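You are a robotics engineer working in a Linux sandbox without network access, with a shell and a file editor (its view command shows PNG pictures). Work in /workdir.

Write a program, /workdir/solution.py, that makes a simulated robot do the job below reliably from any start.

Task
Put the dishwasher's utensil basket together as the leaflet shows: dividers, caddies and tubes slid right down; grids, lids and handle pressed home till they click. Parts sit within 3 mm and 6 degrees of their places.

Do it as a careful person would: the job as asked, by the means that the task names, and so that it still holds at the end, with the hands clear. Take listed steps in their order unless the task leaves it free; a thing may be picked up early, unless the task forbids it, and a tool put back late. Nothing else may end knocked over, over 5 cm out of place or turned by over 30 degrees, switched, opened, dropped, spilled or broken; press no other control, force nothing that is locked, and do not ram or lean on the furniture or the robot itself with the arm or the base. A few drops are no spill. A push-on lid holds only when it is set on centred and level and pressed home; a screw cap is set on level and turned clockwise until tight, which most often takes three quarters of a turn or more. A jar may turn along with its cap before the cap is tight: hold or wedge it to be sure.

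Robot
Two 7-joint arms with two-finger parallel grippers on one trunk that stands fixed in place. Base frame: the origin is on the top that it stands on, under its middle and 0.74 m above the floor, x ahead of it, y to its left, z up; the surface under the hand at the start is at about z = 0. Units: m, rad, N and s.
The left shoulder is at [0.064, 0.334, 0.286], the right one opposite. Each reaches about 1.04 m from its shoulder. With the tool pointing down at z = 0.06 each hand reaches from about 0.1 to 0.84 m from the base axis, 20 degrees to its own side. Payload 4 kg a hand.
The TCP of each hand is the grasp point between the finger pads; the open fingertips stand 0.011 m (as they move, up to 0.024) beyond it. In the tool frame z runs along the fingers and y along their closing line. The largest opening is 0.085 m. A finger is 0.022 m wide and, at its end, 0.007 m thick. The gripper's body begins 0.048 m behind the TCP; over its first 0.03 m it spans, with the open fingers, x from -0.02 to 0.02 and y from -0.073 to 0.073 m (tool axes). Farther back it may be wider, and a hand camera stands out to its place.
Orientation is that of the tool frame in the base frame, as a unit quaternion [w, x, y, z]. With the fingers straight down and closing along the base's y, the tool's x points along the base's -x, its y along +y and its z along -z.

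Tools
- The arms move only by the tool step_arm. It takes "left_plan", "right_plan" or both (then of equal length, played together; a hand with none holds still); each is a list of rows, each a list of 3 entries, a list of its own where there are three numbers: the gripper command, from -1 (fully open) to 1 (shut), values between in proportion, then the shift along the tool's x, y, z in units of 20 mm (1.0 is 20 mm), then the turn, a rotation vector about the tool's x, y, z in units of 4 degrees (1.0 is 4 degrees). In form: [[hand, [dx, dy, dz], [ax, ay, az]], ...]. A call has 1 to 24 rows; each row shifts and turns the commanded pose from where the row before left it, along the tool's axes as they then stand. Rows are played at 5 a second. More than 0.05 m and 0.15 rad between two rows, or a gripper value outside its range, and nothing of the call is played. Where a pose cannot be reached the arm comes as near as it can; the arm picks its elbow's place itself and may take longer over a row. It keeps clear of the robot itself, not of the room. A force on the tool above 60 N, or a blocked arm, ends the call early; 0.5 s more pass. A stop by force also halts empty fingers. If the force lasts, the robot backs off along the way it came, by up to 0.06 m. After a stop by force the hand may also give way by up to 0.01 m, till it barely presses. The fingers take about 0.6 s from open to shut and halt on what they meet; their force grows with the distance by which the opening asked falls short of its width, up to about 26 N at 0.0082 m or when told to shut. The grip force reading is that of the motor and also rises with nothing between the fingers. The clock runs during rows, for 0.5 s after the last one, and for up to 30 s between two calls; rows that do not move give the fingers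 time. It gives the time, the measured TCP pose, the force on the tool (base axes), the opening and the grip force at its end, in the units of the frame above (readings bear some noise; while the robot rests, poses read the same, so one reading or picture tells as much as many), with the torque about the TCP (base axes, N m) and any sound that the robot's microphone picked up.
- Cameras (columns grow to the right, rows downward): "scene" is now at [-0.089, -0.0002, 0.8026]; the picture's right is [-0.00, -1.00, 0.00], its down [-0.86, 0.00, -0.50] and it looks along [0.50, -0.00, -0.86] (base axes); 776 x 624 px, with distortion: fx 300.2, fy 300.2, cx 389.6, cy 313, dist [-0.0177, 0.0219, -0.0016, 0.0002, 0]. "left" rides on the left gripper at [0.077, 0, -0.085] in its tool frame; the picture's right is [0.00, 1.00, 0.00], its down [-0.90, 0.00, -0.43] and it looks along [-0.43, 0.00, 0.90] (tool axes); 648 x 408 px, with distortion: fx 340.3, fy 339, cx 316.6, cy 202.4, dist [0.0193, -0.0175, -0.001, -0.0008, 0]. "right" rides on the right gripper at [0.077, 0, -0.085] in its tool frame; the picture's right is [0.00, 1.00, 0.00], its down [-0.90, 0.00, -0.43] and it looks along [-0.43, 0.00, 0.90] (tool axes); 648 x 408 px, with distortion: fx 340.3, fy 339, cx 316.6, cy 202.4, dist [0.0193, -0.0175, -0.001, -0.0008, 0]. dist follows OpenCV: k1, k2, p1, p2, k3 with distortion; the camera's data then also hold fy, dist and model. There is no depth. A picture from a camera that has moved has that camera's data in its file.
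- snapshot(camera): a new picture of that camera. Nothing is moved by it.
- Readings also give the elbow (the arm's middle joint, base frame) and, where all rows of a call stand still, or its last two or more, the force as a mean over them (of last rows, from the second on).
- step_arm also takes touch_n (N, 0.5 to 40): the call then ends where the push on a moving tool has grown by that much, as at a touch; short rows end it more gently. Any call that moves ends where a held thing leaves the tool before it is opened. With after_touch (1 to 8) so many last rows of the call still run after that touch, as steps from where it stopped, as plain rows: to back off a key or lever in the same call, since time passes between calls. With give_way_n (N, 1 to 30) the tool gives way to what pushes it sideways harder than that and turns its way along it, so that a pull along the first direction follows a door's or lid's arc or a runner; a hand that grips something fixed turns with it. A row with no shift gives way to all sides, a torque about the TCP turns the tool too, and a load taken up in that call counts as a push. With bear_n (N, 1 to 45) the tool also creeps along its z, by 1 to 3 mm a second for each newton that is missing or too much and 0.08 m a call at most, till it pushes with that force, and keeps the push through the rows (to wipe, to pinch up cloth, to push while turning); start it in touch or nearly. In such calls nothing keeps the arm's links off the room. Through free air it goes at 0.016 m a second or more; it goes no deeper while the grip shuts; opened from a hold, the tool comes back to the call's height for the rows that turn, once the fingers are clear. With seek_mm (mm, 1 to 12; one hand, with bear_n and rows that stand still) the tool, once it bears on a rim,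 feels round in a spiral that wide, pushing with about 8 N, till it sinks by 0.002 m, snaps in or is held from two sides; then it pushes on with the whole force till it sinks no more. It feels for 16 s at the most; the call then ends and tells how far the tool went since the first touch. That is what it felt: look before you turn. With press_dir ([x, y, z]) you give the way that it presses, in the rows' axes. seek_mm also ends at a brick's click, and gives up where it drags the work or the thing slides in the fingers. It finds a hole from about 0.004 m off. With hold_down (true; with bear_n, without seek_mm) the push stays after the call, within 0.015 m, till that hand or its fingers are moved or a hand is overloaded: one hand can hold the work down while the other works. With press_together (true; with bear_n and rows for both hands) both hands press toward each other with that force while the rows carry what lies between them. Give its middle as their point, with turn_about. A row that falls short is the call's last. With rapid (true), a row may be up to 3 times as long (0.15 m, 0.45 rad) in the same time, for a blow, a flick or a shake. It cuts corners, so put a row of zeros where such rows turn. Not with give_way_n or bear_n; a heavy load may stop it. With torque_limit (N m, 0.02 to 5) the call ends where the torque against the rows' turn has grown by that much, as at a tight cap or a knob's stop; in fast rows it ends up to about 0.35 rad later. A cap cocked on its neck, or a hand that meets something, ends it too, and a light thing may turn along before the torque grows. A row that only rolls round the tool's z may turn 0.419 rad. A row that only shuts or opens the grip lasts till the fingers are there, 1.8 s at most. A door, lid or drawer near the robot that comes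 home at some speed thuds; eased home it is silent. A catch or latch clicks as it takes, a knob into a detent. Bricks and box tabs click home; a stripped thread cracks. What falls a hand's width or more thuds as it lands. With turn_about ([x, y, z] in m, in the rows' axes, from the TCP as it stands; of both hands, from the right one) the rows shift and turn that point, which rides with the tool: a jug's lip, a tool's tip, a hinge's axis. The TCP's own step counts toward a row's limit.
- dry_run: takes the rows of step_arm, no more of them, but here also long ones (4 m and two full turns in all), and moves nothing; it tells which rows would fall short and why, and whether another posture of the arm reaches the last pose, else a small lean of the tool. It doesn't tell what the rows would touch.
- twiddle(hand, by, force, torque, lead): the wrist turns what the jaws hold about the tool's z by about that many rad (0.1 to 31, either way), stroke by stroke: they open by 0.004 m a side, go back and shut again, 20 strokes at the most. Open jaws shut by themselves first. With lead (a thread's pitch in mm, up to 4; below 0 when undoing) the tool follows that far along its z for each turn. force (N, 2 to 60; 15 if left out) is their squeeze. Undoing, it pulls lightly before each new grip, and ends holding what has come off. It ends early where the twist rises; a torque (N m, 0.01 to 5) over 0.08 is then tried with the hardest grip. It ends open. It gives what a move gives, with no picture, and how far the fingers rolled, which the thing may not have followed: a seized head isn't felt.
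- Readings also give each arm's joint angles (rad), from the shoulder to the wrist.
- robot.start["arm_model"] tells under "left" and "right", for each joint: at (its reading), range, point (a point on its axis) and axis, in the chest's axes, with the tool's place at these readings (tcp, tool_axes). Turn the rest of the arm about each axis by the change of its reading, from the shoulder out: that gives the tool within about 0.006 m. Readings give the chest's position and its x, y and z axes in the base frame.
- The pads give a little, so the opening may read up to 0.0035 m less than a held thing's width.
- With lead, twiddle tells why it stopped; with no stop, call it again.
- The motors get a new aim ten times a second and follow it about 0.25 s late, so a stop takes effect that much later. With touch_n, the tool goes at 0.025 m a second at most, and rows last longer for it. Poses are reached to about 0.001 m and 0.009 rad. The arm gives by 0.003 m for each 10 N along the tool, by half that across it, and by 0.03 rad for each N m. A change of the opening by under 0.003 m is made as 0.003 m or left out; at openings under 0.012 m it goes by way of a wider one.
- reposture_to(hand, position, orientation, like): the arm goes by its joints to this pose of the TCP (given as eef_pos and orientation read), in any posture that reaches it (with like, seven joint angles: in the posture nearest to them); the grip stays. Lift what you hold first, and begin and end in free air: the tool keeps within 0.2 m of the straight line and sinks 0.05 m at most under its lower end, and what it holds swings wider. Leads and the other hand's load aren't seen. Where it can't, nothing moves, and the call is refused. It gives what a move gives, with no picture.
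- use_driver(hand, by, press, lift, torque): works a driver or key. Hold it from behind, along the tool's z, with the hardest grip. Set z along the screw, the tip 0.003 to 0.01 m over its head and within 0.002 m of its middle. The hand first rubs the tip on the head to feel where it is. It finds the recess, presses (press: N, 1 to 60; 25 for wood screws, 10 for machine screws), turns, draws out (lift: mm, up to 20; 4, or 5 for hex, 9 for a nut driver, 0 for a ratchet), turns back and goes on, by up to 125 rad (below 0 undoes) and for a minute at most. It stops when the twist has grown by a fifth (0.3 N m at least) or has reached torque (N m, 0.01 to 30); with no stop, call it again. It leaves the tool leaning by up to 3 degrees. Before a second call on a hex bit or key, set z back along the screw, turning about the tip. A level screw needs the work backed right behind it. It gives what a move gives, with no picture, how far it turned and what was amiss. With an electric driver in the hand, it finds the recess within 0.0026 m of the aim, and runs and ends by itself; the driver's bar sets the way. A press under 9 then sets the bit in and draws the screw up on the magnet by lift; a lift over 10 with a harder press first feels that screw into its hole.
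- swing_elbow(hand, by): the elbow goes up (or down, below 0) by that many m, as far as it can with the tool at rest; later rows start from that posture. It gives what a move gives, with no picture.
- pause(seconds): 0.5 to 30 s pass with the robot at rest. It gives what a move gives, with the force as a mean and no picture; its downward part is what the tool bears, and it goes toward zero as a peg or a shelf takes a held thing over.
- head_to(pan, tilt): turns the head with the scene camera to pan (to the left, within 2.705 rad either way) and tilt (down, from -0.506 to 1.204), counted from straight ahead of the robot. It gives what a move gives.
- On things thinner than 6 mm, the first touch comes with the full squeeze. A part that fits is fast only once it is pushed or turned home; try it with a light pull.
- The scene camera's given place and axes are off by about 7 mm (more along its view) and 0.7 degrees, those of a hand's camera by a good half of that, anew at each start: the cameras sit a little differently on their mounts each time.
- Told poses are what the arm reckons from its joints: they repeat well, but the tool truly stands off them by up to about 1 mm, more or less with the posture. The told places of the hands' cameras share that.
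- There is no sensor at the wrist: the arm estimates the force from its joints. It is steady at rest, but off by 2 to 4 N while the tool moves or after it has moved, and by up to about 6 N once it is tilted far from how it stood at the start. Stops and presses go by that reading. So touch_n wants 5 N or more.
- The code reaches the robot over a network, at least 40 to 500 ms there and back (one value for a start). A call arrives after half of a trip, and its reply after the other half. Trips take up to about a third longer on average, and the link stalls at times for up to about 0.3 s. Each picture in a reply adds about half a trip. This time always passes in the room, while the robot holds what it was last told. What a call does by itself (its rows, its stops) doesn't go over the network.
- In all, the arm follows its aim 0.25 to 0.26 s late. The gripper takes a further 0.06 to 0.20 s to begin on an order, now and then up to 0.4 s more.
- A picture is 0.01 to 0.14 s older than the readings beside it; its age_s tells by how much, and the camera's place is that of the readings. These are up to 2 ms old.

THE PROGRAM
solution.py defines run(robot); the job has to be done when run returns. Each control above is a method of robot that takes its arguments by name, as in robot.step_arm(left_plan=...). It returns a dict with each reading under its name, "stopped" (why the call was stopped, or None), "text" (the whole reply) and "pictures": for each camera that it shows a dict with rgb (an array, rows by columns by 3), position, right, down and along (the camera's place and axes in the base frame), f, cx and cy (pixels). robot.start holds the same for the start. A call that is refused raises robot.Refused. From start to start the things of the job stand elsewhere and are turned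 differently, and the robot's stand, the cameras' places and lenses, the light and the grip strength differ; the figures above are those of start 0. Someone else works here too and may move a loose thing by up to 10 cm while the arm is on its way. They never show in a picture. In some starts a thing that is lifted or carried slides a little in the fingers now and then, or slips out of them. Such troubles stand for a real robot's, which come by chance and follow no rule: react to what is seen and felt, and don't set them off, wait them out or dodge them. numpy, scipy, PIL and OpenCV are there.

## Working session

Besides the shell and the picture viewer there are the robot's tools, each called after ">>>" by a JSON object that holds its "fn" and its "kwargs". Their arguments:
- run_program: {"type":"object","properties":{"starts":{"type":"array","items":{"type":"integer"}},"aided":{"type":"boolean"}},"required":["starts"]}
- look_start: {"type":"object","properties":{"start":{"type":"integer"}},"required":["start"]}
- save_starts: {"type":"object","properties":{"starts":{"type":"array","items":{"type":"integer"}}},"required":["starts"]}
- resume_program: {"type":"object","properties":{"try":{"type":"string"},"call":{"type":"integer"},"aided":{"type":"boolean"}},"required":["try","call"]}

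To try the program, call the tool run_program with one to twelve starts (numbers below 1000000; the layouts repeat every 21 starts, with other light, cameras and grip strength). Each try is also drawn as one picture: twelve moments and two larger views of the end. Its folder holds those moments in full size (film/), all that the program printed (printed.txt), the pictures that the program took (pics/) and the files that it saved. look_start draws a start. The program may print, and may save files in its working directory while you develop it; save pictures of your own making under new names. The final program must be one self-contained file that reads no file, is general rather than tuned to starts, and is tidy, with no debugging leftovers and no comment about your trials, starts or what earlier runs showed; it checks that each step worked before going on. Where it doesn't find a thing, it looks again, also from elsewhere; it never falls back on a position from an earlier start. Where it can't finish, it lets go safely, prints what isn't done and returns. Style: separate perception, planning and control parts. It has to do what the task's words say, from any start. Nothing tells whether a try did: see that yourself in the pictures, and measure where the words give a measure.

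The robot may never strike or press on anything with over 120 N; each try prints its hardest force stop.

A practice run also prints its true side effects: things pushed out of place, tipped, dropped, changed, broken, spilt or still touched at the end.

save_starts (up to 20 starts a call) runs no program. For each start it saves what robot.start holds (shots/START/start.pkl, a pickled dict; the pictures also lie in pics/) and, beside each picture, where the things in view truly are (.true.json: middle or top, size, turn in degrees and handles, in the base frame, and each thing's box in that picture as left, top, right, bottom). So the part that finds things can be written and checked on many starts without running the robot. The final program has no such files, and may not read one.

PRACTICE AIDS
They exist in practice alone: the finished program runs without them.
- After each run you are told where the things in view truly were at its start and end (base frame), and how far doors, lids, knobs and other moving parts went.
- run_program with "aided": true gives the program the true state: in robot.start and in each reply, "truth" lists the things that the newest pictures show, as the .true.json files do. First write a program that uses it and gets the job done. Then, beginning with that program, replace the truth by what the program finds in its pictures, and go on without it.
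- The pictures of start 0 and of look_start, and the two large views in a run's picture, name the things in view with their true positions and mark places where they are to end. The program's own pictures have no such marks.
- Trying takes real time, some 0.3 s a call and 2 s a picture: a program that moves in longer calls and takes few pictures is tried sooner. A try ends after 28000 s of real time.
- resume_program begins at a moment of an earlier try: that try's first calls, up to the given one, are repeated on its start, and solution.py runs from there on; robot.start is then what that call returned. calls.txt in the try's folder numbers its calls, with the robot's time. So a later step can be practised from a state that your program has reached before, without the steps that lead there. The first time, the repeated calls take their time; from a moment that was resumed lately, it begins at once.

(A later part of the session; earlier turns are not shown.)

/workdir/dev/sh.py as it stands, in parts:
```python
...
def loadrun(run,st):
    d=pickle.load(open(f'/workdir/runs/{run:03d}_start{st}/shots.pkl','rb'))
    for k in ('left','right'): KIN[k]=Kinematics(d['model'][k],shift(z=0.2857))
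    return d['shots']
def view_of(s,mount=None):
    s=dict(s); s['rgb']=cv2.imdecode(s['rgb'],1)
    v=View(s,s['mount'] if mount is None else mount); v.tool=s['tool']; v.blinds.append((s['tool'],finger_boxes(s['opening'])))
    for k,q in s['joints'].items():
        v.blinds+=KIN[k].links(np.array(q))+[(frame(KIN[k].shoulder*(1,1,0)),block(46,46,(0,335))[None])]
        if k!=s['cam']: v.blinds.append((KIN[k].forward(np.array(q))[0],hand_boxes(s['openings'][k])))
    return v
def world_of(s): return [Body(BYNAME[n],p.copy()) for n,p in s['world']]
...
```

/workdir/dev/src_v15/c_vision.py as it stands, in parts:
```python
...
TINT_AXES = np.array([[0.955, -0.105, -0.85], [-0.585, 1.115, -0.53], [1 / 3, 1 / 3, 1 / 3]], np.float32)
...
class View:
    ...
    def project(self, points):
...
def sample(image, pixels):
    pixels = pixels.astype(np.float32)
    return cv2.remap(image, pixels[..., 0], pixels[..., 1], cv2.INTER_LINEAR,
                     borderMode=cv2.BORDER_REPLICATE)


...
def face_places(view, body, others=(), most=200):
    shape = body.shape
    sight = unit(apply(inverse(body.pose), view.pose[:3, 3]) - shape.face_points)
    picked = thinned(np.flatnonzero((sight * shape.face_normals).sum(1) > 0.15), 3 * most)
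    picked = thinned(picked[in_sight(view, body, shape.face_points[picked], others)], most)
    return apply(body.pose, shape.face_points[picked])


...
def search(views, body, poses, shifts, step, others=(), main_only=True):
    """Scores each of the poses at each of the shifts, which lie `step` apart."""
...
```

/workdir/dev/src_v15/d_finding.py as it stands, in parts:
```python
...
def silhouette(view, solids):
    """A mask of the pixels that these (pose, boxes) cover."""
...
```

```bash
cd /workdir/dev; cat src/f_world.py; ./lg.sh 044 128 160 | head -70; cat dv.py
```

```text
from e_kinematics import *  #DEV


# ======================================================================
# Planning: what the leaflet asks for
# ======================================================================

HALF_TURN = turn(z=np.pi)


@dataclass(frozen=True)
class Handling:
    """How one kind of part is held and put in; lengths in its own frame."""
    width: float            # between the pads
    depth: float            # height of the fingertips
    mouth: float            # height above its seat at which it enters
    key: tuple              # the point that has to meet the mouth
    plate: bool = False     # goes into slots; held by its faces
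    railed: bool = False    # goes into a channel; only one way round
    clicks: bool = False

    @property
    def turns(self):
        return [np.eye(4)] if self.railed else [np.eye(4), HALF_TURN]


COVER = Handling(6 * MM, 12 * MM, 8 * MM, (0, 0, 0), clicks=True)
HANDLING = {
    DIVIDER: Handling(3 * MM, 64 * MM, 96 * MM, (0, 41.5 * MM, 0), plate=True),
    HANDLE: Handling(10 * MM, 126 * MM, 96 * MM, (0, 41.5 * MM, 0), plate=True, clicks=True),
    CADDY: Handling(56 * MM, 45 * MM, 56 * MM, (-30.7 * MM, 0, 6 * MM), railed=True),
    TUBE: Handling(24 * MM, 60 * MM, 56 * MM, (-17.7 * MM, 0, 6 * MM), railed=True),
    SPOON_GRID: COVER, FORK_GRID: COVER, LID: COVER,
}
INNER_PARTS = (DIVIDER, SPOON_GRID, FORK_GRID)      # these go in before anything hangs on the basket
POURED_PARTS = (DIVIDER, SPOON_GRID)                # these may fall deeper into it than the fingers reach


@dataclass(eq=False)
class Seat:
    """A part's place in the basket or, if `on` is given, on the part in that seat."""
    shape: Shape
    pose: np.ndarray
    on: object = None
    part: Body = None
    clicked: bool = False


def leaflet_seats():
    """All seats, in the order of the leaflet's steps."""
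    def pair(shape, x, y, z, mirrored=False, yaw=0.0):
        return [Seat(shape, shift(side * x * MM, y * MM, z * MM) @ turn(z=yaw + np.pi * (mirrored and side < 0)))
                for side in (1, -1)]

    caddies = pair(CADDY, 134.7, 0, 0, mirrored=True)
    return [*pair(DIVIDER, 52, 0, 4), *pair(SPOON_GRID, 26, 0, 92), *pair(FORK_GRID, 78, 0, 92), *caddies,
            *(Seat(LID, shift(z=62 * MM), caddy) for caddy in caddies),
            *pair(TUBE, 52, -65.3, 0, yaw=-np.pi / 2), Seat(HANDLE, shift(z=4 * MM))]


class World:
    """What is known to stand on the table."""

    def __init__(self):
        self.seats = leaflet_seats()
        self.basket, self.things = None, []

    @property
    def assembly(self):
        return [self.basket, *(seat.part for seat in self.seats if seat.part in self.things)]

    def next_seats(self):
        """The empty seats of the first step that isn't done."""
        empty = [seat for seat in self.seats if not seat.part]
        return [seat for seat in empty if seat.shape is empty[0].shape]

    def loose(self, shape):
        return [body for body in self.things if body.shape is shape and body not in self.assembly]

    def missing(self, shape):
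        wanted = {LEAFLET: 1, TRAY: 2}.get(shape) or sum(seat.shape is shape and not seat.part for seat in self.seats)
        return max(0, wanted - len(self.loose(shape)))

    def is_astray(self, part):
        """Whether a loose part lies in the basket or on it."""
        over = BASKET.bounds + [0 * UP, 50 * MM * UP]
        return box_distance(apply(inverse(self.basket.pose), part.middle[None]), over[None])[0] < 0

    def host(self, seat):
        return seat.on.part if seat.on else self.basket

    def offset(self, seat, part):
        """How far the part's middle stands from its place in the seat, as a twist in the seat's frame."""
        middle = frame(part.shape.middle)
        relative = inverse(self.host(seat).pose @ seat.pose) @ part.pose
        return min((twist_between(middle, relative @ way @ middle) for way in HANDLING[part.shape].turns),
                   key=lambda twist: np.linalg.norm(twist[3:]))

    def is_home(self, seat, part):
        offset = self.offset(seat, part)
        return np.linalg.norm(offset[:2]) < 3 * MM and np.linalg.norm(offset[3:]) < 6 * DEG and offset[2] < 2.5 * MM

    def lodges_in(self, seat, part):
        """Whether the part seems to have entered the seat, however far."""
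        offset = self.offset(seat, part)
        askew = np.arccos(np.clip(part.pose[2, 2], -1, 1)) if part.shape is TUBE else np.linalg.norm(offset[3:])
        entered = offset[2] < max(HANDLING[part.shape].mouth - 15 * MM, 12 * MM)
        return np.linalg.norm(offset[:2]) < 5 * MM and askew < 8 * DEG and entered

    def fill(self, seat, part):
        """Notes the part as seated; one that has no play becomes a piece of its host."""
        seat.part, host = part, self.host(seat)
        if not HANDLING[seat.shape].railed:
            host.shape = host.shape.joined(seat.shape, seat.pose)
            self.things.remove(part)

    def vacate(self, seat):
        """Notes the part in one of the basket's seats as loose again, and gives it."""
        pieces, self.basket.shape = self.basket.shape.pieces, BASKET
        for shape, pose in pieces:
            if pose is not seat.pose:
                self.basket.shape = self.basket.shape.joined(shape, pose)
        part, seat.part = seat.part, None
        part.pose = self.basket.pose @ seat.pose
        self.things.append(part)
        return part

    def put(self, body, pose):
        """Gives a body a new pose; what hangs on the basket goes along with that."""
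        motion = pose @ inverse(body.pose)
        for each in self.assembly if body is self.basket else [body]:
            each.pose = motion @ each.pose


# ======================================================================
# Planning: grips
# ======================================================================

WIDEST = 85 * MM


@dataclass(eq=False)
class Grip:
    """A way to hold a thing, in the thing's frame."""
    pose: np.ndarray        # of the tool
    width: float            # between the pads
    retreat: np.ndarray     # the shift that takes the open fingers well clear of the thing
    cost: float
    seating: bool = False   # whether the part can be put into its seat like this
    changes: int = 0        # how often it has been tried to change this grip for another

    @property
    def opening(self):
        return min(self.width + 20 * MM, WIDEST)

    def backed(self, share=1.0):
        return frame(share * self.retreat) @ self.pose

    def slid_to(self, pose):
        """The grip after the thing has moved in the fingers."""
        distance, angle = gap_between(self.pose, pose)
        if self.seating and distance < 20 * MM and angle < 25 * DEG:
            return replace(self, pose=pose)
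        return replace(self, pose=pose, retreat=(pose @ inverse(self.pose))[:3, :3] @ self.retreat, seating=False)


def seating_grips(shape):
    """Grips from above, upright first and then leaning about the closing line."""
    handling, grips = HANDLING[shape], []
    retreat = UP * (shape.bounds[1, 2] - handling.depth + 30 * MM)
    for lean, way in product(np.radians([0, 12, -12, 22, -22, 31, -31, 39, -39]), handling.turns):
        depth = handling.depth + (11 * MM * abs(np.sin(lean)) if handling is COVER else 0)
        pose = way @ shift(z=depth) @ turn(z=-np.pi / 2 * handling.plate) @ turn(y=lean) @ DOWN
        grips.append(Grip(pose @ shift(z=-fingertip(handling.width)), handling.width, retreat,
                          abs(lean) / (12 * DEG), seating=True))
    if shape is DIVIDER:        # held less deep, it leaves the hand's body above the handle that stands next to it
        grips += [replace(grip, pose=shift(z=8 * MM) @ grip.pose, cost=grip.cost + 0.8) for grip in grips[:6]]
    return grips


def pinch_sites(shape):
    """Middle, closing line and width wherever two opposite faces fit between the pads."""
    for point, normal in zip(*box_faces(shape.hull, 20 * MM)):
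        enter, leave = ray_spans(point, -normal[None], shape.hull)
        widths = leave[(enter < leave) & (leave > 2 * MM) & (leave < WIDEST - 1.5 * MM) & (normal.sum() > 0)]
        for width in np.unique(widths.astype(float).round(5)):
            if box_distance(point - normal[None] * (width + 0.2 * MM), shape.hull)[0] > 0:
                yield point - normal * width / 2, normal, width


def pinches(body, leans=(0, 20, -20, 40, -40)):
    """Grips on the body as it lies, leaning by these degrees from the steepest; the best first."""
    shape, down, grips = body.shape, -body.pose[2, :3], []
    for middle, closing, width in pinch_sites(shape):
        steepest = down - closing * (down @ closing)
        if np.linalg.norm(steepest) < 0.35:
            continue
        lever = np.linalg.norm(np.cross(middle - shape.middle, closing))
        tight = width > WIDEST - 5 * MM
        for lean, side, beyond in product(np.radians([0] if tight else leans), (1, -1), (12 * MM, 1.5 * MM)):
            ahead = rotation(closing * lean) @ unit(steepest)
            axes = np.column_stack([np.cross(side * closing, ahead), side * closing, ahead])
            pose = frame(middle, axes) @ shift(z=beyond - fingertip(width))
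            if separation(pose, hand_boxes(width + 2 * MM), np.eye(4), shape.hull) > 0:
                depth = beyond + ((middle - corners_of(shape.bounds)) @ ahead).max()
                cost = (lever / (25 * MM) + np.arccos(np.clip(ahead @ down, -1, 1)) / (20 * DEG)
                        + 1.5 * (beyond < 5 * MM) + 1.5 * tight)
                grips.append(Grip(pose, width, -ahead * min(depth + 30 * MM, 70 * MM), cost))
    return sorted(grips, key=lambda grip: grip.cost)
 134.5 c42 p13 mount right 4 [-0.6 -3.1 -1.3 0.1 0 0]
 134.5 c42 p13 route right 2
 171.7 c56 p17 mount left 4 [-4.3 1.1 8.8 -0.1 0.2 0]
 171.7 c56 p17 basket [(np.float64(0.5856768290288084), 220), (np.float64(0.31038654091981294), 308)]
 171.7 c56 p17 world basket(415,51,50|65) leaflet(617,84,133|-0) caddy(273,308,39|-1) caddy(237,580,33|141) tube(455,-191,43|180) tube(456,-271,43|-179) spoon g
 242.2 c68 p21 follow basket 0.08 [0.3 0.2 -0.1 0 0 0] truth[-1.2, -1.2, -0.1, -0.6] tilt 0
 242.2 c68 p21 recheck caddy 0.8 [0.1 0.2 0.2 0.1 0 0]
 242.2 c68 p21 recheck tube 0.6 [-0.8 -1.2 -0.4 -0.5 -0.1 1.3]
 242.2 c68 p21 recheck tube 0.6 [-1.3 -1.2 -0.1 -0.6 0.2 -1.1]
 242.2 c68 p21 recheck spoon grid 0.59 [-0.5 -0.4 -0.3 -0.3 0.1 0.2]
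 242.2 c68 p21 recheck spoon grid 0.53 [-0.6 0.1 0.1 -1.4 -0.1 -0.2]
 242.2 c68 p21 recheck fork grid 0.8 [-1.1 1 -0.1 -0.1 0 0]
 242.2 c68 p21 recheck fork grid 0.65 [-0.8 -0.3 0 -0.5 -0.3 -0.4]
 242.2 c68 p21 seated? divider 0.01 truth[9.4, -263.5, -0.5, -23.9] tilt 0
 242.2 c68 p21 seated? divider 0.01 truth[-32.5, -358.5, -1.0, -24.0] tilt 0
 242.2 c68 p21 tumbled divider 0.15 0.23 0.26 [0.408 0.235 0.054] 90 13 truth[-14.9, -128.0, 2.2, 0.2] tilt 0
 242.2 c68 p21 tumbled divider 0.13 -0.16 0.15 [0.281 -0.159 0.007] 94 2 truth[-141.8, -521.6, -44.6, 9.5] tilt 0
 242.2 c68 p21 tumbled divider 0.13 -0.1 0.27 [0.264 -0.086 0.071] 106 19 truth[-159.0, -449.4, 18.7, -9.8] tilt 0
 242.2 c68 p21 world basket(415,51,50|65) leaflet(617,84,133|-0) caddy(273,308,39|-1) caddy(237,580,33|141) tube(454,-192,43|-179) tube(454,-272,43|-180) spoon 
 342.9 c93 p29 follow basket 0.56 [0.7 0.2 -0.1 0 0 0] truth[-0.8, -1.2, -0.1, -0.5] tilt 0
 342.9 c93 p29 recheck caddy 0.8 [-0.3 0 0 -0.2 0 -0.1]
 342.9 c93 p29 recheck caddy 0.75 [-0.1 0 0 0.1 0 0]
 342.9 c93 p29 recheck tube 0.69 [1.2 1.3 0.2 0.6 0.1 -0.3]
 342.9 c93 p29 recheck tube 0.73 [1.4 1.4 0.2 0.6 -0.1 0.8]
 342.9 c93 p29 recheck spoon grid 0.81 [0.8 -0.4 0.5 0.4 -0.1 -0.3]
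 342.9 c93 p29 recheck spoon grid 0.82 [1 -1 0.5 -0.1 0 0.2]
 342.9 c93 p29 recheck fork grid 0.84 [1.3 -1.2 0.5 0.2 0 0.1]
 342.9 c93 p29 recheck fork grid 0.83 [0.7 0.2 0.4 0 0.3 0.5]
 342.9 c93 p29 recheck caddy lid 0.79 [0 -0.7 0.4 -0.1 -0.2 0.1]
 342.9 c93 p29 recheck caddy lid 0.74 [0.1 -0.5 0.4 0 -0.1 0.2]
 342.9 c93 p29 recheck handle 0.43 [0.7 -1.8 -1.1 -0.3 -0.1 1.8]
 342.9 c93 p29 seated? divider 0.11 truth[9.5, -262.8, -0.2, -23.8] tilt 0
 342.9 c93 p29 seated? divider 0.17 truth[-32.4, -358.0, -0.5, -23.8] tilt 0
 342.9 c93 p29 tumbled handle 0.1 0.16 0.32 [0.43 0.334 0.086] 51 33 truth[8.3, 47.2, 3.9, -0.2] tilt 1
 342.9 c93 p29 world basket(415,51,50|65) leaflet(617,84,133|-0) caddy(273,309,39|-1) caddy(237,579,33|141) tube(456,-191,43|-179) tube(456,-271,43|-179) spoon 
 342.9 c93 p29 world basket(415,51,50|65) leaflet(617,84,133|-0) caddy(273,309,39|-1) caddy(237,579,33|141) tube(456,-191,43|-179) tube(456,-271,43|-179) spoon 
 342.9 c93 p29 tip out ('right', array([0.3 , 0.06, 0]), array([-13., -42., 98]))
 393.4 c101 p30 gripped 0.0068 [-0.1 0 0.2 -0.1 0 0]
 396.9 c103 p30 route right 2
 447.6 c133 p38 route right 2
 484.2 c147 p42 recheck caddy 0.82 [0.2 -0.1 0 0.3 0.2 0.3]
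 484.2 c147 p42 recheck tube 0.61 [-1.3 -0.3 -0.3 -0.1 0 -0.5]
 484.2 c147 p42 recheck spoon grid 0.64 [-1.1 0.2 -0.6 -0.3 0.1 0.1]
 484.2 c147 p42 recheck spoon grid 0.54 [-1.1 0.9 0 -0.9 0.3 -0.2]
 484.2 c147 p42 recheck fork grid 0.76 [-0.6 -0.2 0.2 0 0 0.3]
 484.2 c147 p42 recheck fork grid 0.7 [-1.1 -0.3 -0.3 -0.2 0 -0.2]
 484.2 c147 p42 recheck caddy lid 0.49 [4.8 10 -0.3 0.4 -0.1 3.9]
 484.2 c147 p42 recheck caddy lid 0.33 [8.9 5.7 -0.4 0.1 0.2 1.2]
 484.2 c147 p42 recheck handle 0.34 [-1.3 -0.5 0.3 -0.9 1.7 2.1]
 484.2 c147 p42 seated? divider 0.0 truth[-117.6, -941.9, 278.6, 40.9] tilt 0
 484.2 c147 p42 seated? divider 0.0 truth[-160.5, -890.7, 358.3, 40.9] tilt 0
 484.2 c147 p42 tumbled caddy lid 0.44 0.55 0.35 [0.413 0.269 0.021] 34 -4 truth[53.3, 498.6, 4.2, 87.5] tilt 0
 484.2 c147 p42 tumbled caddy lid 0.15 0.54 0.62 [0.377 -0.136 -0.023] 132 -44 truth[17.2, 93.9, -39.8, 87.6] tilt 0
 568.5 c166 p46 tumbled caddy lid 0.22 0.32 0.29 [0.371 -0.114 -0.019] 95 -48 truth[10.7, 115.7, -35.6, 89.8] tilt 0
 568.5 c166 p46 tumbled caddy lid 0.1 0.5 0.5 [0.204 -0.154 -0.02] 73 -47 truth[-156.3, 75.7, -37.2, 0.9] tilt 0
 645.5 c186 p50 tumbled caddy lid 0.71 0.34 0.39 [0.208 -0.267 -0.005] 43 -30 truth[-152.2, -37.4, -22.3, -0.0] tilt 0
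 645.5 c186 p50 tumbled caddy lid 0.19 0.53 0.39 [0.186 -0.316 -0.003] 83 -41 truth[-174.0, -7.7, -20.4, 24.0] tilt 0
 645.5 c186 p50 tumbled caddy lid 0.1 0.18 0.27 [0.336 0.321 0.01] 156 -8 truth[-24.1, 551.0, -6.9, 22.0] tilt 0
 645.5 c186 p50 tumbled divider 0.24 0.57 0.32 [0.264 -0.136 -0.006] 119 -47 truth[-159.1, -499.0, -58.3, 11.9] tilt 0
 645.5 c186 p50 tumbled divider 0.18 0.42 0.32 [0.374 0.227 0.048] 91 9 truth[-49.2, -136.4, -4.3, 0.7] tilt 0
 645.5 c186 p50 tumbled divider 0.1 -0.27 0.19 [0.262 -0.123 0.013] 63 -20 truth[-161.2, -485.5, -38.5, 70.1] tilt 0
 645.5 c186 p50 tumbled handle 0.19 0.19 0.26 [0.425 0.246 0.042] 90 -1 truth[3.2, -41.0, -40.4, -0.4] tilt 1
 645.5 c186 p50 world basket(280,-554,369|-50) leaflet(617,84,133|-0) caddy(273,308,39|-0) caddy(237,579,33|141) tube(456,-191,43|-179) tube(454,-272,42|-180) s
 645.5 c186 p50 -> LAY False False False
 645.5 c186 p50 basket back [0 0 0 0 0 0]
 677.5 c187 p50 route left 2
 751.9 c211 p55 follow basket 0.14 [-33.1 -137.2 0 0 0 25.2] truth[-31.9, -134.9, 0.0, 24.4] tilt 0
 751.9 c211 p55 recheck caddy 0.73 [0 0.1 -0.1 -0.1 -0.1 -0.1]
 751.9 c211 p55 recheck tube 0.68 [-1.3 -1.7 -0.6 -0.2 0.2 0.1]
 751.9 c211 p55 recheck tube 0.64 [-0.6 0.2 0 0 0.2 -0.5]
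import sys,pickle,time; sys.path.insert(0,'/workdir/dev/src')
from d_finding import *
from PIL import Image
from meas import sheet, rect
np.set_printoptions(suppress=True,linewidth=160,precision=2)
def quatR(q): return Rotation.from_quat([q[1],q[2],q[3],q[0]]).as_matrix()
def tool(s): return frame(s['eef_pos'],quatR(s['orientation']))
def blinds0(s): return [(tool(s),finger_boxes(s['opening']))]
def draw(view,bodies,others=(),sc=3,crop=True,main_only=False,reach=2):
    im=cv2.resize(view.rgb,None,fx=sc,fy=sc,interpolation=cv2.INTER_CUBIC); allp=[]
    for b in bodies:
        e=Edges(view,b,[*others,*bodies],main_only,most=3000); o=e.match(reach); allp.append(e.pixels)
        for p,n,d in zip(e.pixels,e.across,o):
            t=n[::-1]*(1,-1)*0.8
            col=(0,0,255) if np.isnan(d) else (0,255,0) if abs(d)<0.6 else (255,0,0)
            cv2.line(im,tuple(np.round(((p-t+.5)*sc-.5)*16).astype(int)),tuple(np.round(((p+t+.5)*sc-.5)*16).astype(int)),col,1,cv2.LINE_AA,4)
    allp=np.concatenate(allp) if allp else []
    if crop and len(allp):
        lo=np.maximum((allp.min(0)-12)*sc,0).astype(int); hi=((allp.max(0)+12)*sc).astype(int); im=im[lo[1]:hi[1],lo[0]:hi[0]]
    return np.ascontiguousarray(im[::-1,::-1])
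def tw(a,b): 
    t=twist_between(a,b); return np.r_[t[:3]/MM,t[3:]/DEG]
```

```bash
cd /workdir/dev; python3 sh.py 44 128 "[2,3,7,8,14,11]" 2; cat > cc1.py <<'EOF'
from sh import *
sh=loadrun(44,128)
print(sh[3].keys()); print(sh[3]['truth'] if not isinstance(sh[3]['truth'],list) else sh[3]['truth'][:3])
for k in range(0,22):
    rgb=cv2.imdecode(sh[k]['rgb'],1)
    smooth = cv2.GaussianBlur(rgb.astype(np.float32), (0, 0), 0.8)
    pixels = cv2.GaussianBlur(smooth, (0, 0), 1.3)[::4, ::4].reshape(-1, 3)
    tints, usual = np.log(pixels[pixels.min(1) > 25]) @ TINT_AXES[:2].T, np.array([0.1, 0.035])
    cast = usual
    for _ in range(8):
        weights = np.exp(-0.5 * (((tints - cast) / (0.05, 0.025)) ** 2).sum(1))
        cast = usual + 0.8 * weights @ (tints - usual) / (weights.sum() + 1)
    print(k,sh[k]['cam'],np.round(cast,3),np.round(np.median(tints,0),3), round(weights.sum()))
EOF
python3 cc1.py; ls /workdir/runs | wc -l; ls /workdir/shots | head -50
```

```text
dict_keys(['position', 'right', 'down', 'along', 'f', 'cx', 'cy', 'fy', 'dist', 'model', 'age_s', 'rgb', 'cam', 'truth', 'tool', 'opening', 'mount', 'held', 'seats', 'load', 'joints', 'openings', 'world', 't'])
[{'name': 'utensil basket', 'centre': [0.416, 0.052, 0.05], 'size': [0.218, 0.097, 0.1], 'yaw': 66.0, 'tilt': 0, 'foot_top_z': [0.0, 0.1]}, {'name': 'basket divider', 'centre': [0.424, 0.438, 0.052], 'size': [0.003, 0.083, 0.096], 'yaw': -91.0, 'tilt': 0, 'foot_top_z': [0.004, 0.1]}, {'name': 'chopstick tube', 'centre': [0.456, -0.19, 0.044], 'size': [0.031, 0.024, 0.08], 'yaw': -180.0, 'tilt': 0, 'foot_top_z': [0.004, 0.084]}]
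0 left [0.17 0.07] [-0.16  0.12] 1232
1 right [0.13 0.05] [0.19 0.1 ] 3495
2 left [0.15 0.08] [-0.19  0.23] 936
3 left [0.15 0.08] [-0.17  0.16] 1931
4 left [0.17 0.08] [-0.17  0.16] 988
5 left [0.15 0.08] [-0.17  0.21] 2058
6 right [0.18 0.07] [0.26 0.1 ] 2269
7 right [0.12 0.04] [0.23 0.09] 1646
8 right [0.12 0.04] [0.13 0.1 ] 2990
9 right [0.14 0.05] [0.25 0.1 ] 1855
10 right [0.12 0.05] [0.11 0.1 ] 4000
11 right [0.12 0.05] [0.14 0.09] 2880
12 right [0.12 0.04] [0.11 0.1 ] 3158
13 right [0.12 0.05] [0.14 0.07] 4474
14 left [0.16 0.07] [-0.16  0.15] 430
15 left [0.16 0.07] [-0.16  0.15] 1901
16 left [0.16 0.08] [-0.17  0.15] 401
17 left [0.18 0.08] [-0.14  0.12] 1193
18 left [0.17 0.08] [-0.16  0.14] 657
19 left [0.16 0.07] [-0.16  0.16] 999
20 left [0.09 0.07] [-0.15  0.15] 837
21 left [0.17 0.07] [-0.16  0.14] 1197
158
0
1
10
11
12
13
14
15
16
17
18
19
2
3
4
5
6
7
8
9
```

View /tmp/o.png

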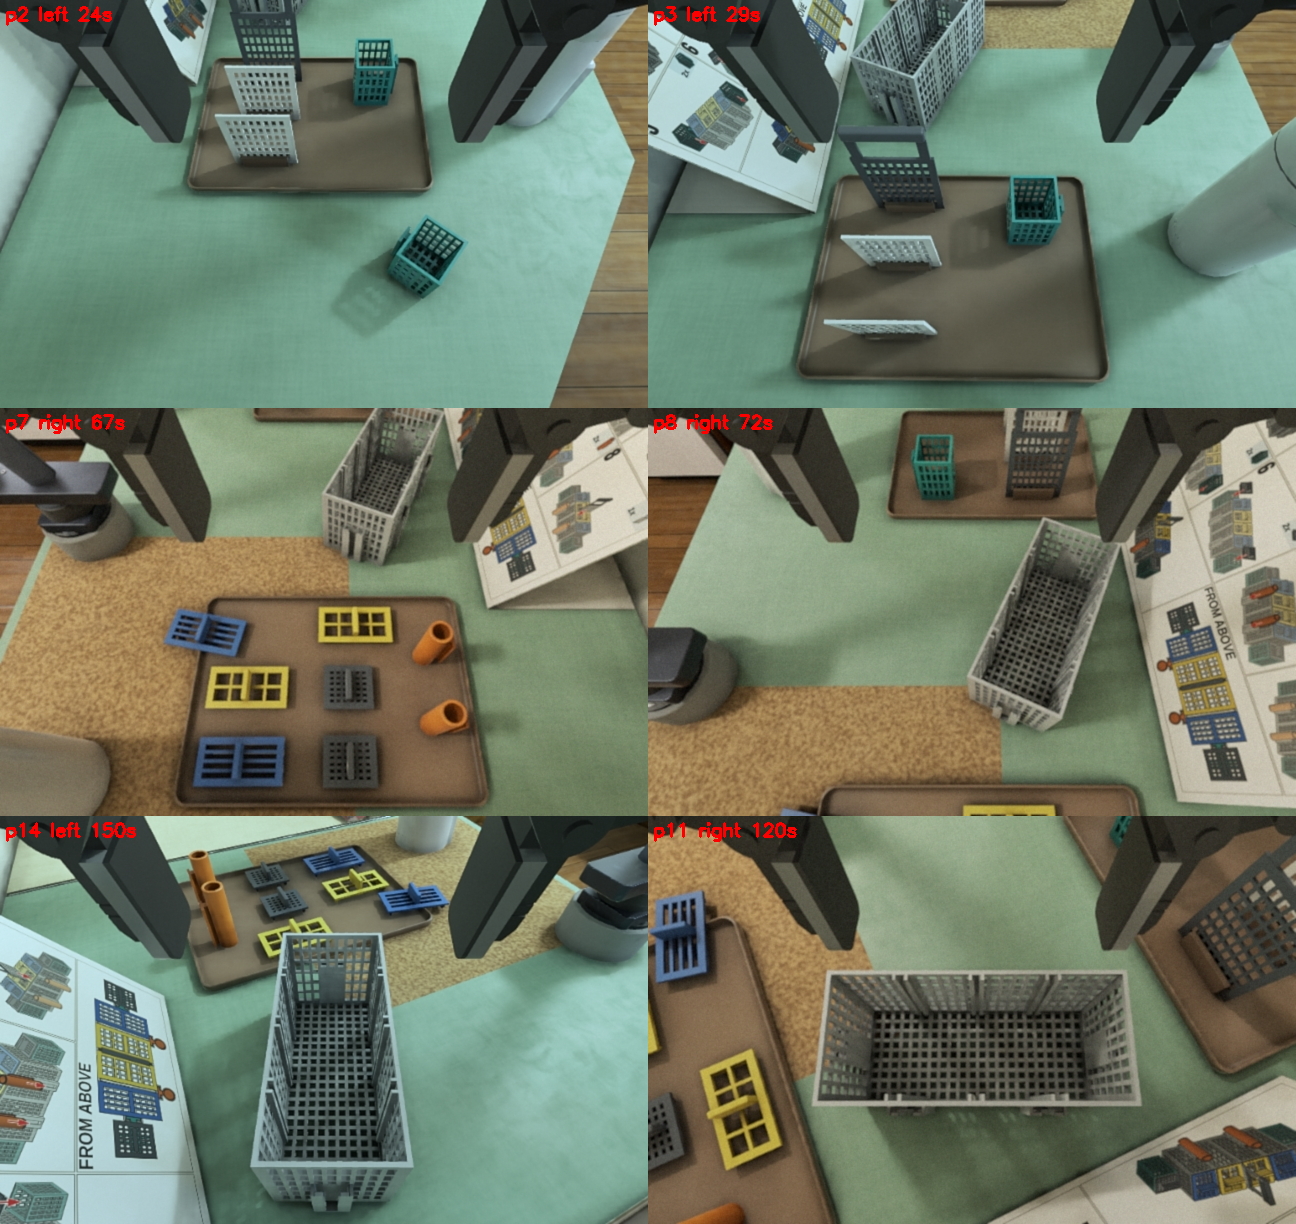

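```bash
cd /workdir/dev; cat > cc2.py <<'EOF'
from sh import *
import re,os
done={}
for d in sorted(glob.glob('/workdir/runs/*_start*/shots.pkl'))[::-1]:
    m=re.search(r'(\d+)_start(\d+)',d); run,st=int(m[1]),int(m[2])
    if st not in done and run>=15: done[st]=run
out=[]
def oldcast(rgb):
    smooth = cv2.GaussianBlur(rgb.astype(np.float32), (0, 0), 0.8)
    pixels = cv2.GaussianBlur(smooth, (0, 0), 1.3)[::4, ::4].reshape(-1, 3)
    tints, usual = np.log(pixels[pixels.min(1) > 25]) @ TINT_AXES[:2].T, np.array([0.1, 0.035])
    cast = usual
    for _ in range(8):
        weights = np.exp(-0.5 * (((tints - cast) / (0.05, 0.025)) ** 2).sum(1))
        cast = usual + 0.8 * weights @ (tints - usual) / (weights.sum() + 1)
    return cast
for st,run in sorted(done.items()):
    try: sh=loadrun(run,st)
    except Exception as e: print(st,run,'ERR',e); continue
    if len(sh)<18 or sh[0]['t']>5: print(st,run,'short',len(sh)); continue
    k0=next((k for k,s in enumerate(sh) if s['world'] and len(s['world'])>3),None)
    if k0 is None: continue
    w=world_of(sh[k0]); basket=w[0]
    rec={'left':[],'right':[]}
    for k in range(2,k0):
        s=sh[k]; v=view_of(s)
        mask=cv2.erode(silhouette(v,v.blinds[:1]),np.ones((25,25)))>0
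        sm=cv2.GaussianBlur(v.rgb.astype(np.float32),(0,0),1.5)
        f=np.log(sm[mask].mean(0)+0.5)@TINT_AXES.T
        fm=np.median(np.log(sm[mask]+0.5)@TINT_AXES.T,0)
        pl=face_places(v,basket,w,most=600)
        b=np.median(np.log(sample(sm,v.project(pl)[None])[0]+.5)@TINT_AXES.T,0) if len(pl)>200 and k>=10 else np.full(3,np.nan)
        rec[s['cam']].append(np.r_[f,fm,b,oldcast(v.rgb)])
    for c in rec:
        a=np.array(rec[c]); out.append((st,run,c,a))
        print(st,run,c[0],'finger',np.round(a[:,3:6].mean(0),2),'sd',np.round(a[:,3:5].std(0),3),'basket',np.round(np.nanmean(a[:,6:9],0),2),'sd',np.round(np.nanstd(a[:,6:8],0),3),'old',np.round(a[:,9:].mean(0),2),flush=True)
pickle.dump(out,open('cc2.pkl','wb'))
EOF
time python3 cc2.py 2>&1 | grep -v Warn | head -170
```

```text
0 18 l finger [0.15 0.09 3.8 ] sd [0.01 0.01] basket [0.06 0.07 4.54] sd [0.01 0.01] old [0.09 0.06]
0 18 r finger [0.26 0.07 3.8 ] sd [0.01 0.01] basket [0.13 0.05 4.58] sd [0.01 0.  ] old [0.15 0.04]
1 30 l finger [0.44 0.05 3.09] sd [0.03 0.01] basket [0.25 0.03 4.05] sd [0.01 0.01] old [0.23 0.03]
1 30 r finger [0.3  0.07 3.58] sd [0.02 0.01] basket [0.16 0.05 4.31] sd [0.01 0.01] old [0.17 0.04]
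2 37 l finger [0.36 0.06 3.46] sd [0.02 0.01] basket [0.21 0.04 4.31] sd [0.02 0.01] old [0.2  0.04]
2 37 r finger [0.22 0.07 3.9 ] sd [0.02 0.01] basket [0.11 0.06 4.56] sd [0.01 0.  ] old [0.13 0.05]
3 38 l finger [0.24 0.09 3.72] sd [0.02 0.01] basket [0.13 0.07 4.56] sd [0.01 0.01] old [0.15 0.05]
3 38 r finger [0.32 0.09 3.43] sd [0.03 0.  ] basket [0.17 0.07 4.21] sd [0.01 0.01] old [0.18 0.05]
4 38 l finger [0.19 0.08 3.45] sd [0.02 0.01] basket [0.08 0.06 4.33] sd [0.01 0.  ] old [0.11 0.05]
4 38 r finger [0.25 0.03 3.5 ] sd [0.02 0.01] basket [0.11 0.02 4.4 ] sd [0.01 0.  ] old [0.15 0.02]
5 38 l finger [0.06 0.07 3.37] sd [0.02 0.01] basket [-0.02  0.05  4.24] sd [0.01 0.01] old [0.05 0.04]
5 38 r finger [0.09 0.07 3.65] sd [0.03 0.01] basket [-0.01  0.06  4.35] sd [0.01 0.01] old [0.08 0.05]
6 38 l finger [0.1  0.07 3.61] sd [0.01 0.01] basket [0.01 0.05 4.5 ] sd [0.01 0.01] old [0.06 0.04]
6 38 r finger [0.14 0.07 3.74] sd [0.02 0.  ] basket [0.04 0.05 4.52] sd [0.01 0.01] old [0.1  0.05]
7 18 l finger [0.17 0.04 3.57] sd [0.02 0.01] basket [0.07 0.03 4.35] sd [0.01 0.  ] old [0.11 0.02]
7 18 r finger [0.17 0.05 3.6 ] sd [0.02 0.01] basket [0.06 0.04 4.29] sd [0.01 0.01] old [0.12 0.04]
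8 37 l finger [0.16 0.08 3.48] sd [0.02 0.01] basket [0.06 0.06 4.33] sd [0.01 0.01] old [0.1  0.05]
8 37 r finger [0.27 0.1  3.42] sd [0.02 0.  ] basket [0.12 0.08 4.18] sd [0.01 0.01] old [0.15 0.06]
9 38 l finger [0.24 0.07 3.36] sd [0.02 0.01] basket [0.12 0.05 4.2 ] sd [0.01 0.01] old [0.14 0.04]
9 38 r finger [0.18 0.08 3.49] sd [0.03 0.01] basket [0.06 0.07 4.17] sd [0.01 0.01] old [0.12 0.05]
10 37 l finger [0.35 0.09 3.41] sd [0.02 0.01] basket [0.2  0.06 4.27] sd [0.01 0.01] old [0.19 0.05]
10 37 r finger [0.28 0.09 3.66] sd [0.02 0.  ] basket [0.15 0.08 4.34] sd [0.01 0.01] old [0.17 0.06]
13 38 l finger [0.22 0.1  3.4 ] sd [0.02 0.01] basket [0.1  0.08 4.33] sd [0.01 0.01] old [0.12 0.06]
13 38 r finger [0.26 0.08 3.69] sd [0.02 0.01] basket [0.15 0.06 4.33] sd [0.01 0.01] old [0.16 0.05]
14 37 l finger [0.25 0.07 3.56] sd [0.02 0.01] basket [0.14 0.05 4.31] sd [0.01 0.01] old [0.15 0.04]
14 37 r finger [0.14 0.08 3.48] sd [0.03 0.01] basket [0.03 0.08 4.22] sd [0.01 0.02] old [0.09 0.05]
15 20 l finger [0.09 0.05 3.2 ] sd [0.02 0.01] basket [-0.01  0.04  4.11] sd [0.01 0.01] old [0.06 0.03]
15 20 r finger [0.14 0.05 3.44] sd [0.02 0.01] basket [0.02 0.04 4.2 ] sd [0.01 0.01] old [0.1  0.04]
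16 22 l finger [0.26 0.04 3.51] sd [0.02 0.01] basket [0.14 0.02 4.38] sd [0.01 0.01] old [0.14 0.02]
16 22 r finger [0.07 0.08 3.85] sd [0.03 0.01] basket [-0.03  0.06  4.49] sd [0.01 0.01] old [0.05 0.06]
17 30 l finger [0.06 0.07 3.26] sd [0.02 0.01] basket [-0.03  0.05  4.13] sd [0.01 0.01] old [0.04 0.04]
17 30 r finger [0.14 0.07 3.59] sd [0.02 0.  ] basket [0.02 0.05 4.44] sd [0.01 0.01] old [0.1  0.05]
18 37 l finger [0.25 0.07 3.37] sd [0.03 0.01] basket [0.12 0.06 4.2 ] sd [0.01 0.01] old [0.14 0.04]
18 37 r finger [0.18 0.06 3.57] sd [0.02 0.  ] basket [0.06 0.06 4.23] sd [0.01 0.01] old [0.12 0.04]
19 22 l finger [0.17 0.08 3.59] sd [0.02 0.01] basket [0.07 0.06 4.41] sd [0.01 0.01] old [0.11 0.05]
19 22 r finger [0.18 0.09 3.5 ] sd [0.02 0.01] basket [0.06 0.07 4.32] sd [0.01 0.01] old [0.12 0.06]
21 23 l finger [0.22 0.05 3.53] sd [0.02 0.01] basket [0.11 0.04 4.31] sd [0.01 0.01] old [0.14 0.03]
21 23 r finger [0.12 0.05 3.8 ] sd [0.02 0.01] basket [0.02 0.04 4.51] sd [0.01 0.  ] old [0.09 0.04]
22 23 l finger [0.2  0.07 3.58] sd [0.01 0.01] basket [0.09 0.05 4.26] sd [0.01 0.01] old [0.12 0.04]
22 23 r finger [0.18 0.07 3.66] sd [0.02 0.01] basket [0.06 0.06 4.43] sd [0.01 0.01] old [0.11 0.04]
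23 23 l finger [0.29 0.08 3.56] sd [0.02 0.01] basket [0.17 0.06 4.35] sd [0.01 0.01] old [0.17 0.05]
23 23 r finger [0.32 0.1  3.49] sd [0.02 0.01] basket [0.17 0.07 4.25] sd [0.02 0.01] old [0.16 0.05]
24 35 l finger [0.31 0.07 3.57] sd [0.03 0.01] basket [0.18 0.07 4.34] sd [0.02 0.02] old [0.18 0.04]
24 35 r finger [0.31 0.05 3.37] sd [0.03 0.  ] basket [0.16 0.04 4.19] sd [0.01 0.01] old [0.18 0.03]
25 35 l finger [0.27 0.09 3.44] sd [0.02 0.01] basket [0.14 0.07 4.33] sd [0.01 0.  ] old [0.15 0.05]
25 35 r finger [0.3  0.1  3.27] sd [0.03 0.01] basket [0.14 0.07 4.2 ] sd [0.01 0.01] old [0.16 0.06]
26 24 l finger [0.25 0.06 3.64] sd [0.02 0.01] basket [0.14 0.05 4.31] sd [0.01 0.01] old [0.15 0.04]
26 24 r finger [0.28 0.07 3.58] sd [0.02 0.01] basket [0.14 0.05 4.35] sd [0.01 0.01] old [0.16 0.04]
27 25 short 29
28 35 l finger [0.3  0.06 3.45] sd [0.02 0.01] basket [0.17 0.05 4.3 ] sd [0.01 0.01] old [0.17 0.03]
28 35 r finger [0.28 0.07 3.67] sd [0.02 0.01] basket [0.14 0.06 4.45] sd [0.01 0.01] old [0.16 0.05]
29 24 l finger [0.13 0.06 3.69] sd [0.02 0.01] basket [0.03 0.06 4.56] sd [0.01 0.01] old [0.08 0.04]
29 24 r finger [0.22 0.06 3.55] sd [0.02 0.01] basket [0.09 0.04 4.3 ] sd [0.01 0.01] old [0.14 0.04]
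30 26 l finger [0.26 0.09 3.65] sd [0.02 0.01] basket [0.13 0.06 4.59] sd [0.01 0.01] old [0.13 0.05]
30 26 r finger [0.26 0.08 3.81] sd [0.02 0.01] basket [0.13 0.06 4.56] sd [0.01 0.  ] old [0.14 0.05]
31 29 short 275
32 26 l finger [0.24 0.06 3.37] sd [0.02 0.01] basket [0.11 0.04 4.35] sd [0.01 0.  ] old [0.13 0.04]
32 26 r finger [0.27 0.07 3.64] sd [0.02 0.01] basket [0.14 0.06 4.28] sd [0.01 0.  ] old [0.16 0.04]
33 27 l finger [0.22 0.04 3.42] sd [0.03 0.01] basket [0.11 0.03 4.32] sd [0.01 0.01] old [0.13 0.02]
33 27 r finger [0.28 0.05 3.44] sd [0.03 0.01] basket [0.15 0.04 4.11] sd [0.01 0.01] old [0.17 0.04]
34 23 l finger [0.11 0.06 3.65] sd [0.01 0.01] basket [0.01 0.05 4.47] sd [0.01 0.01] old [0.07 0.04]
34 23 r finger [0.11 0.08 3.76] sd [0.02 0.  ] basket [0.01 0.07 4.52] sd [0.01 0.01] old [0.09 0.06]
35 35 l finger [0.25 0.07 3.61] sd [0.02 0.01] basket [0.13 0.06 4.45] sd [0.01 0.01] old [0.14 0.04]
35 35 r finger [0.31 0.08 3.66] sd [0.03 0.01] basket [0.17 0.06 4.48] sd [0.01 0.  ] old [0.16 0.05]
36 23 l finger [0.25 0.11 3.33] sd [0.03 0.01] basket [0.12 0.09 4.15] sd [0.01 0.01] old [0.14 0.06]
36 23 r finger [0.23 0.1  3.52] sd [0.02 0.01] basket [0.1  0.08 4.21] sd [0.01 0.01] old [0.14 0.06]
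37 26 l finger [0.27 0.08 3.47] sd [0.02 0.01] basket [0.15 0.06 4.3 ] sd [0.01 0.01] old [0.16 0.05]
37 26 r finger [0.31 0.08 3.49] sd [0.03 0.01] basket [0.16 0.07 4.24] sd [0.01 0.01] old [0.17 0.05]
38 26 l finger [0.22 0.07 3.67] sd [0.01 0.01] basket [0.12 0.05 4.45] sd [0.01 0.01] old [0.13 0.04]
38 26 r finger [0.19 0.05 3.83] sd [0.03 0.01] basket [0.09 0.05 4.36] sd [0.01 0.01] old [0.12 0.04]
100 36 l finger [0.13 0.06 3.6 ] sd [0.01 0.01] basket [0.05 0.05 4.32] sd [0.01 0.01] old [0.09 0.04]
100 36 r finger [0.36 0.04 3.27] sd [0.02 0.01] basket [0.2  0.02 4.09] sd [0.01 0.  ] old [0.2  0.02]
101 36 l finger [0.16 0.09 3.47] sd [0.02 0.01] basket [0.05 0.07 4.37] sd [0.01 0.01] old [0.1  0.06]
101 36 r finger [0.19 0.09 3.53] sd [0.02 0.01] basket [0.07 0.07 4.33] sd [0.01 0.01] old [0.12 0.06]
102 36 l finger [0.17 0.01 3.67] sd [0.02 0.01] basket [0.07 0.01 4.52] sd [0.01 0.01] old [0.1  0.01]
102 36 r finger [0.17 0.05 3.71] sd [0.02 0.01] basket [0.06 0.04 4.35] sd [0.01 0.01] old [0.11 0.04]
103 36 l finger [0.16 0.06 3.64] sd [0.02 0.01] basket [0.06 0.05 4.52] sd [0.01 0.01] old [0.09 0.04]
103 36 r finger [0.21 0.06 3.73] sd [0.02 0.01] basket [0.1  0.04 4.49] sd [0.01 0.01] old [0.13 0.04]
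105 36 l finger [0.14 0.04 3.56] sd [0.01 0.01] basket [0.04 0.03 4.31] sd [0.01 0.  ] old [0.09 0.03]
105 36 r finger [0.16 0.06 3.49] sd [0.02 0.01] basket [0.04 0.04 4.3 ] sd [0.01 0.  ] old [0.1  0.04]
106 36 l finger [0.27 0.06 3.54] sd [0.02 0.01] basket [0.14 0.04 4.44] sd [0.01 0.  ] old [0.16 0.04]
106 36 r finger [0.2  0.08 3.57] sd [0.02 0.  ] basket [0.07 0.06 4.35] sd [0.01 0.  ] old [0.12 0.05]
107 39 l finger [0.29 0.06 3.47] sd [0.02 0.01] basket [0.16 0.04 4.41] sd [0.01 0.01] old [0.17 0.03]
107 39 r finger [0.24 0.07 3.51] sd [0.02 0.01] basket [0.11 0.05 4.31] sd [0.01 0.  ] old [0.14 0.04]
108 39 l finger [0.27 0.06 3.29] sd [0.02 0.01] basket [0.14 0.04 4.2 ] sd [0.01 0.  ] old [0.16 0.04]
108 39 r finger [0.27 0.07 3.43] sd [0.03 0.  ] basket [0.14 0.05 4.21] sd [0.01 0.  ] old [0.16 0.04]
109 39 l finger [0.2  0.06 3.62] sd [0.02 0.01] basket [0.09 0.04 4.47] sd [0.01 0.  ] old [0.11 0.04]
109 39 r finger [0.23 0.05 3.84] sd [0.02 0.  ] basket [0.11 0.04 4.56] sd [0.01 0.01] old [0.14 0.04]
110 39 l finger [0.15 0.1  3.38] sd [0.02 0.01] basket [0.05 0.07 4.25] sd [0.01 0.  ] old [0.1  0.06]
110 39 r finger [0.25 0.08 3.36] sd [0.03 0.01] basket [0.11 0.06 4.21] sd [0.01 0.01] old [0.15 0.05]
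111 39 l finger [0.09 0.08 3.64] sd [0.01 0.01] basket [0.01 0.07 4.41] sd [0.   0.01] old [0.06 0.05]
111 39 r finger [0.04 0.09 3.49] sd [0.03 0.  ] basket [-0.06  0.07  4.33] sd [0.   0.01] old [0.04 0.06]
112 39 l finger [0.23 0.04 3.57] sd [0.02 0.01] basket [0.13 0.04 4.1 ] sd [0.01 0.01] old [0.15 0.03]
112 39 r finger [0.35 0.04 3.44] sd [0.02 0.01] basket [0.19 0.02 4.26] sd [0.01 0.01] old [0.2  0.03]
113 42 l finger [0.23 0.08 3.4 ] sd [0.02 0.01] basket [0.11 0.06 4.12] sd [0.01 0.01] old [0.14 0.04]
113 42 r finger [0.15 0.08 3.49] sd [0.02 0.01] basket [0.03 0.07 4.14] sd [0.01 0.01] old [0.11 0.06]
114 41 l finger [0.27 0.07 3.59] sd [0.02 0.01] basket [0.15 0.05 4.43] sd [0.01 0.01] old [0.16 0.04]
114 41 r finger [0.21 0.09 3.54] sd [0.03 0.  ] basket [0.09 0.08 4.24] sd [0.01 0.01] old [0.12 0.06]
115 43 l finger [0.12 0.08 3.44] sd [0.02 0.01] basket [0.02 0.07 4.25] sd [0.01 0.01] old [0.07 0.05]
115 43 r finger [0.18 0.07 3.77] sd [0.02 0.01] basket [0.07 0.06 4.46] sd [0.01 0.01] old [0.12 0.05]
116 42 l finger [0.21 0.07 3.74] sd [0.02 0.01] basket [0.11 0.06 4.26] sd [0.01 0.01] old [0.13 0.05]
116 42 r finger [0.27 0.05 3.48] sd [0.02 0.  ] basket [0.12 0.04 4.32] sd [0.01 0.  ] old [0.15 0.03]
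117 41 l finger [0.23 0.06 3.71] sd [0.02 0.01] basket [0.13 0.05 4.44] sd [0.01 0.01] old [0.14 0.04]
117 41 r finger [0.26 0.06 3.77] sd [0.02 0.  ] basket [0.13 0.04 4.46] sd [0.01 0.01] old [0.16 0.04]
118 41 l finger [0.16 0.04 3.44] sd [0.02 0.01] basket [0.06 0.03 4.23] sd [0.01 0.  ] old [0.1  0.03]
118 41 r finger [0.21 0.07 3.57] sd [0.03 0.  ] basket [0.09 0.06 4.32] sd [0.01 0.01] old [0.13 0.05]
119 42 l finger [0.26 0.09 3.78] sd [0.02 0.01] basket [0.15 0.08 4.44] sd [0.01 0.01] old [0.16 0.06]
119 42 r finger [0.15 0.12 3.65] sd [0.03 0.  ] basket [0.04 0.11 4.3 ] sd [0.01 0.01] old [0.09 0.07]
120 42 l finger [0.27 0.09 3.44] sd [0.02 0.01] basket [0.15 0.07 4.32] sd [0.01 0.01] old [0.16 0.05]
120 42 r finger [0.37 0.09 3.43] sd [0.02 0.01] basket [0.22 0.07 4.2 ] sd [0.01 0.01] old [0.21 0.05]
121 42 l finger [0.16 0.06 3.42] sd [0.02 0.01] basket [0.06 0.05 4.22] sd [0.01 0.01] old [0.1  0.04]
121 42 r finger [0.22 0.06 3.38] sd [0.03 0.01] basket [0.08 0.04 4.23] sd [0.01 0.  ] old [0.13 0.03]
122 44 l finger [0.08 0.07 3.58] sd [0.01 0.01] basket [-0.01  0.06  4.32] sd [0.01 0.01] old [0.07 0.05]
122 44 r finger [0.19 0.05 3.42] sd [0.02 0.01] basket [0.07 0.03 4.19] sd [0.01 0.  ] old [0.13 0.03]
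123 43 l finger [0.19 0.09 3.52] sd [0.02 0.01] basket [0.08 0.08 4.38] sd [0.01 0.01] old [0.12 0.05]
123 43 r finger [0.11 0.1  3.64] sd [0.02 0.  ] basket [0.   0.08 4.39] sd [0.01 0.01] old [0.08 0.06]
124 43 l finger [0.36 0.06 3.46] sd [0.02 0.01] basket [0.22 0.04 4.41] sd [0.01 0.01] old [0.2  0.03]
124 43 r finger [0.22 0.07 3.62] sd [0.02 0.01] basket [0.1  0.05 4.36] sd [0.01 0.01] old [0.14 0.05]
126 43 l finger [0.2  0.04 3.64] sd [0.02 0.01] basket [0.09 0.02 4.56] sd [0.01 0.  ] old [0.12 0.03]
126 43 r finger [0.21 0.06 3.78] sd [0.02 0.01] basket [0.09 0.05 4.51] sd [0.01 0.01] old [0.12 0.04]
127 43 l finger [0.29 0.07 3.33] sd [0.02 0.01] basket [0.15 0.05 4.26] sd [0.01 0.01] old [0.16 0.04]
127 43 r finger [0.28 0.05 3.37] sd [0.03 0.  ] basket [0.14 0.04 4.2 ] sd [0.01 0.01] old [0.16 0.03]
128 44 l finger [-0.11  0.14  3.9 ] sd [0.01 0.01] basket [-0.18  0.12  4.51] sd [0.01 0.01] old [0.16 0.08]
128 44 r finger [0.22 0.08 3.83] sd [0.02 0.01] basket [0.11 0.06 4.44] sd [0.01 0.01] old [0.13 0.05]
129 44 l finger [0.29 0.04 3.76] sd [0.02 0.01] basket [0.18 0.03 4.43] sd [0.01 0.  ] old [0.17 0.03]
129 44 r finger [0.34 0.04 3.65] sd [0.02 0.01] basket [0.2  0.03 4.37] sd [0.02 0.01] old [0.19 0.03]
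130 44 l finger [0.12 0.07 3.83] sd [0.02 0.01] basket [0.03 0.05 4.44] sd [0.01 0.01] old [0.08 0.04]
130 44 r finger [0.09 0.07 3.52] sd [0.02 0.01] basket [-0.02  0.06  4.24] sd [0.01 0.01] old [0.07 0.05]
131 44 l finger [0.23 0.07 3.4 ] sd [0.01 0.01] basket [0.12 0.05 4.17] sd [0.01 0.01] old [0.14 0.04]
131 44 r finger [0.22 0.06 3.73] sd [0.02 0.01] basket [0.1  0.05 4.44] sd [0.01 0.01] old [0.14 0.04]
132 44 l finger [0.25 0.05 3.55] sd [0.02 0.01] basket [0.13 0.03 4.44] sd [0.01 0.01] old [0.14 0.03]
132 44 r finger [0.21 0.05 3.69] sd [0.02 0.01] basket [0.09 0.04 4.42] sd [0.01 0.01] old [0.13 0.04]
real	0m26.521s
user	0m23.450s
sys	0m2.228s
```

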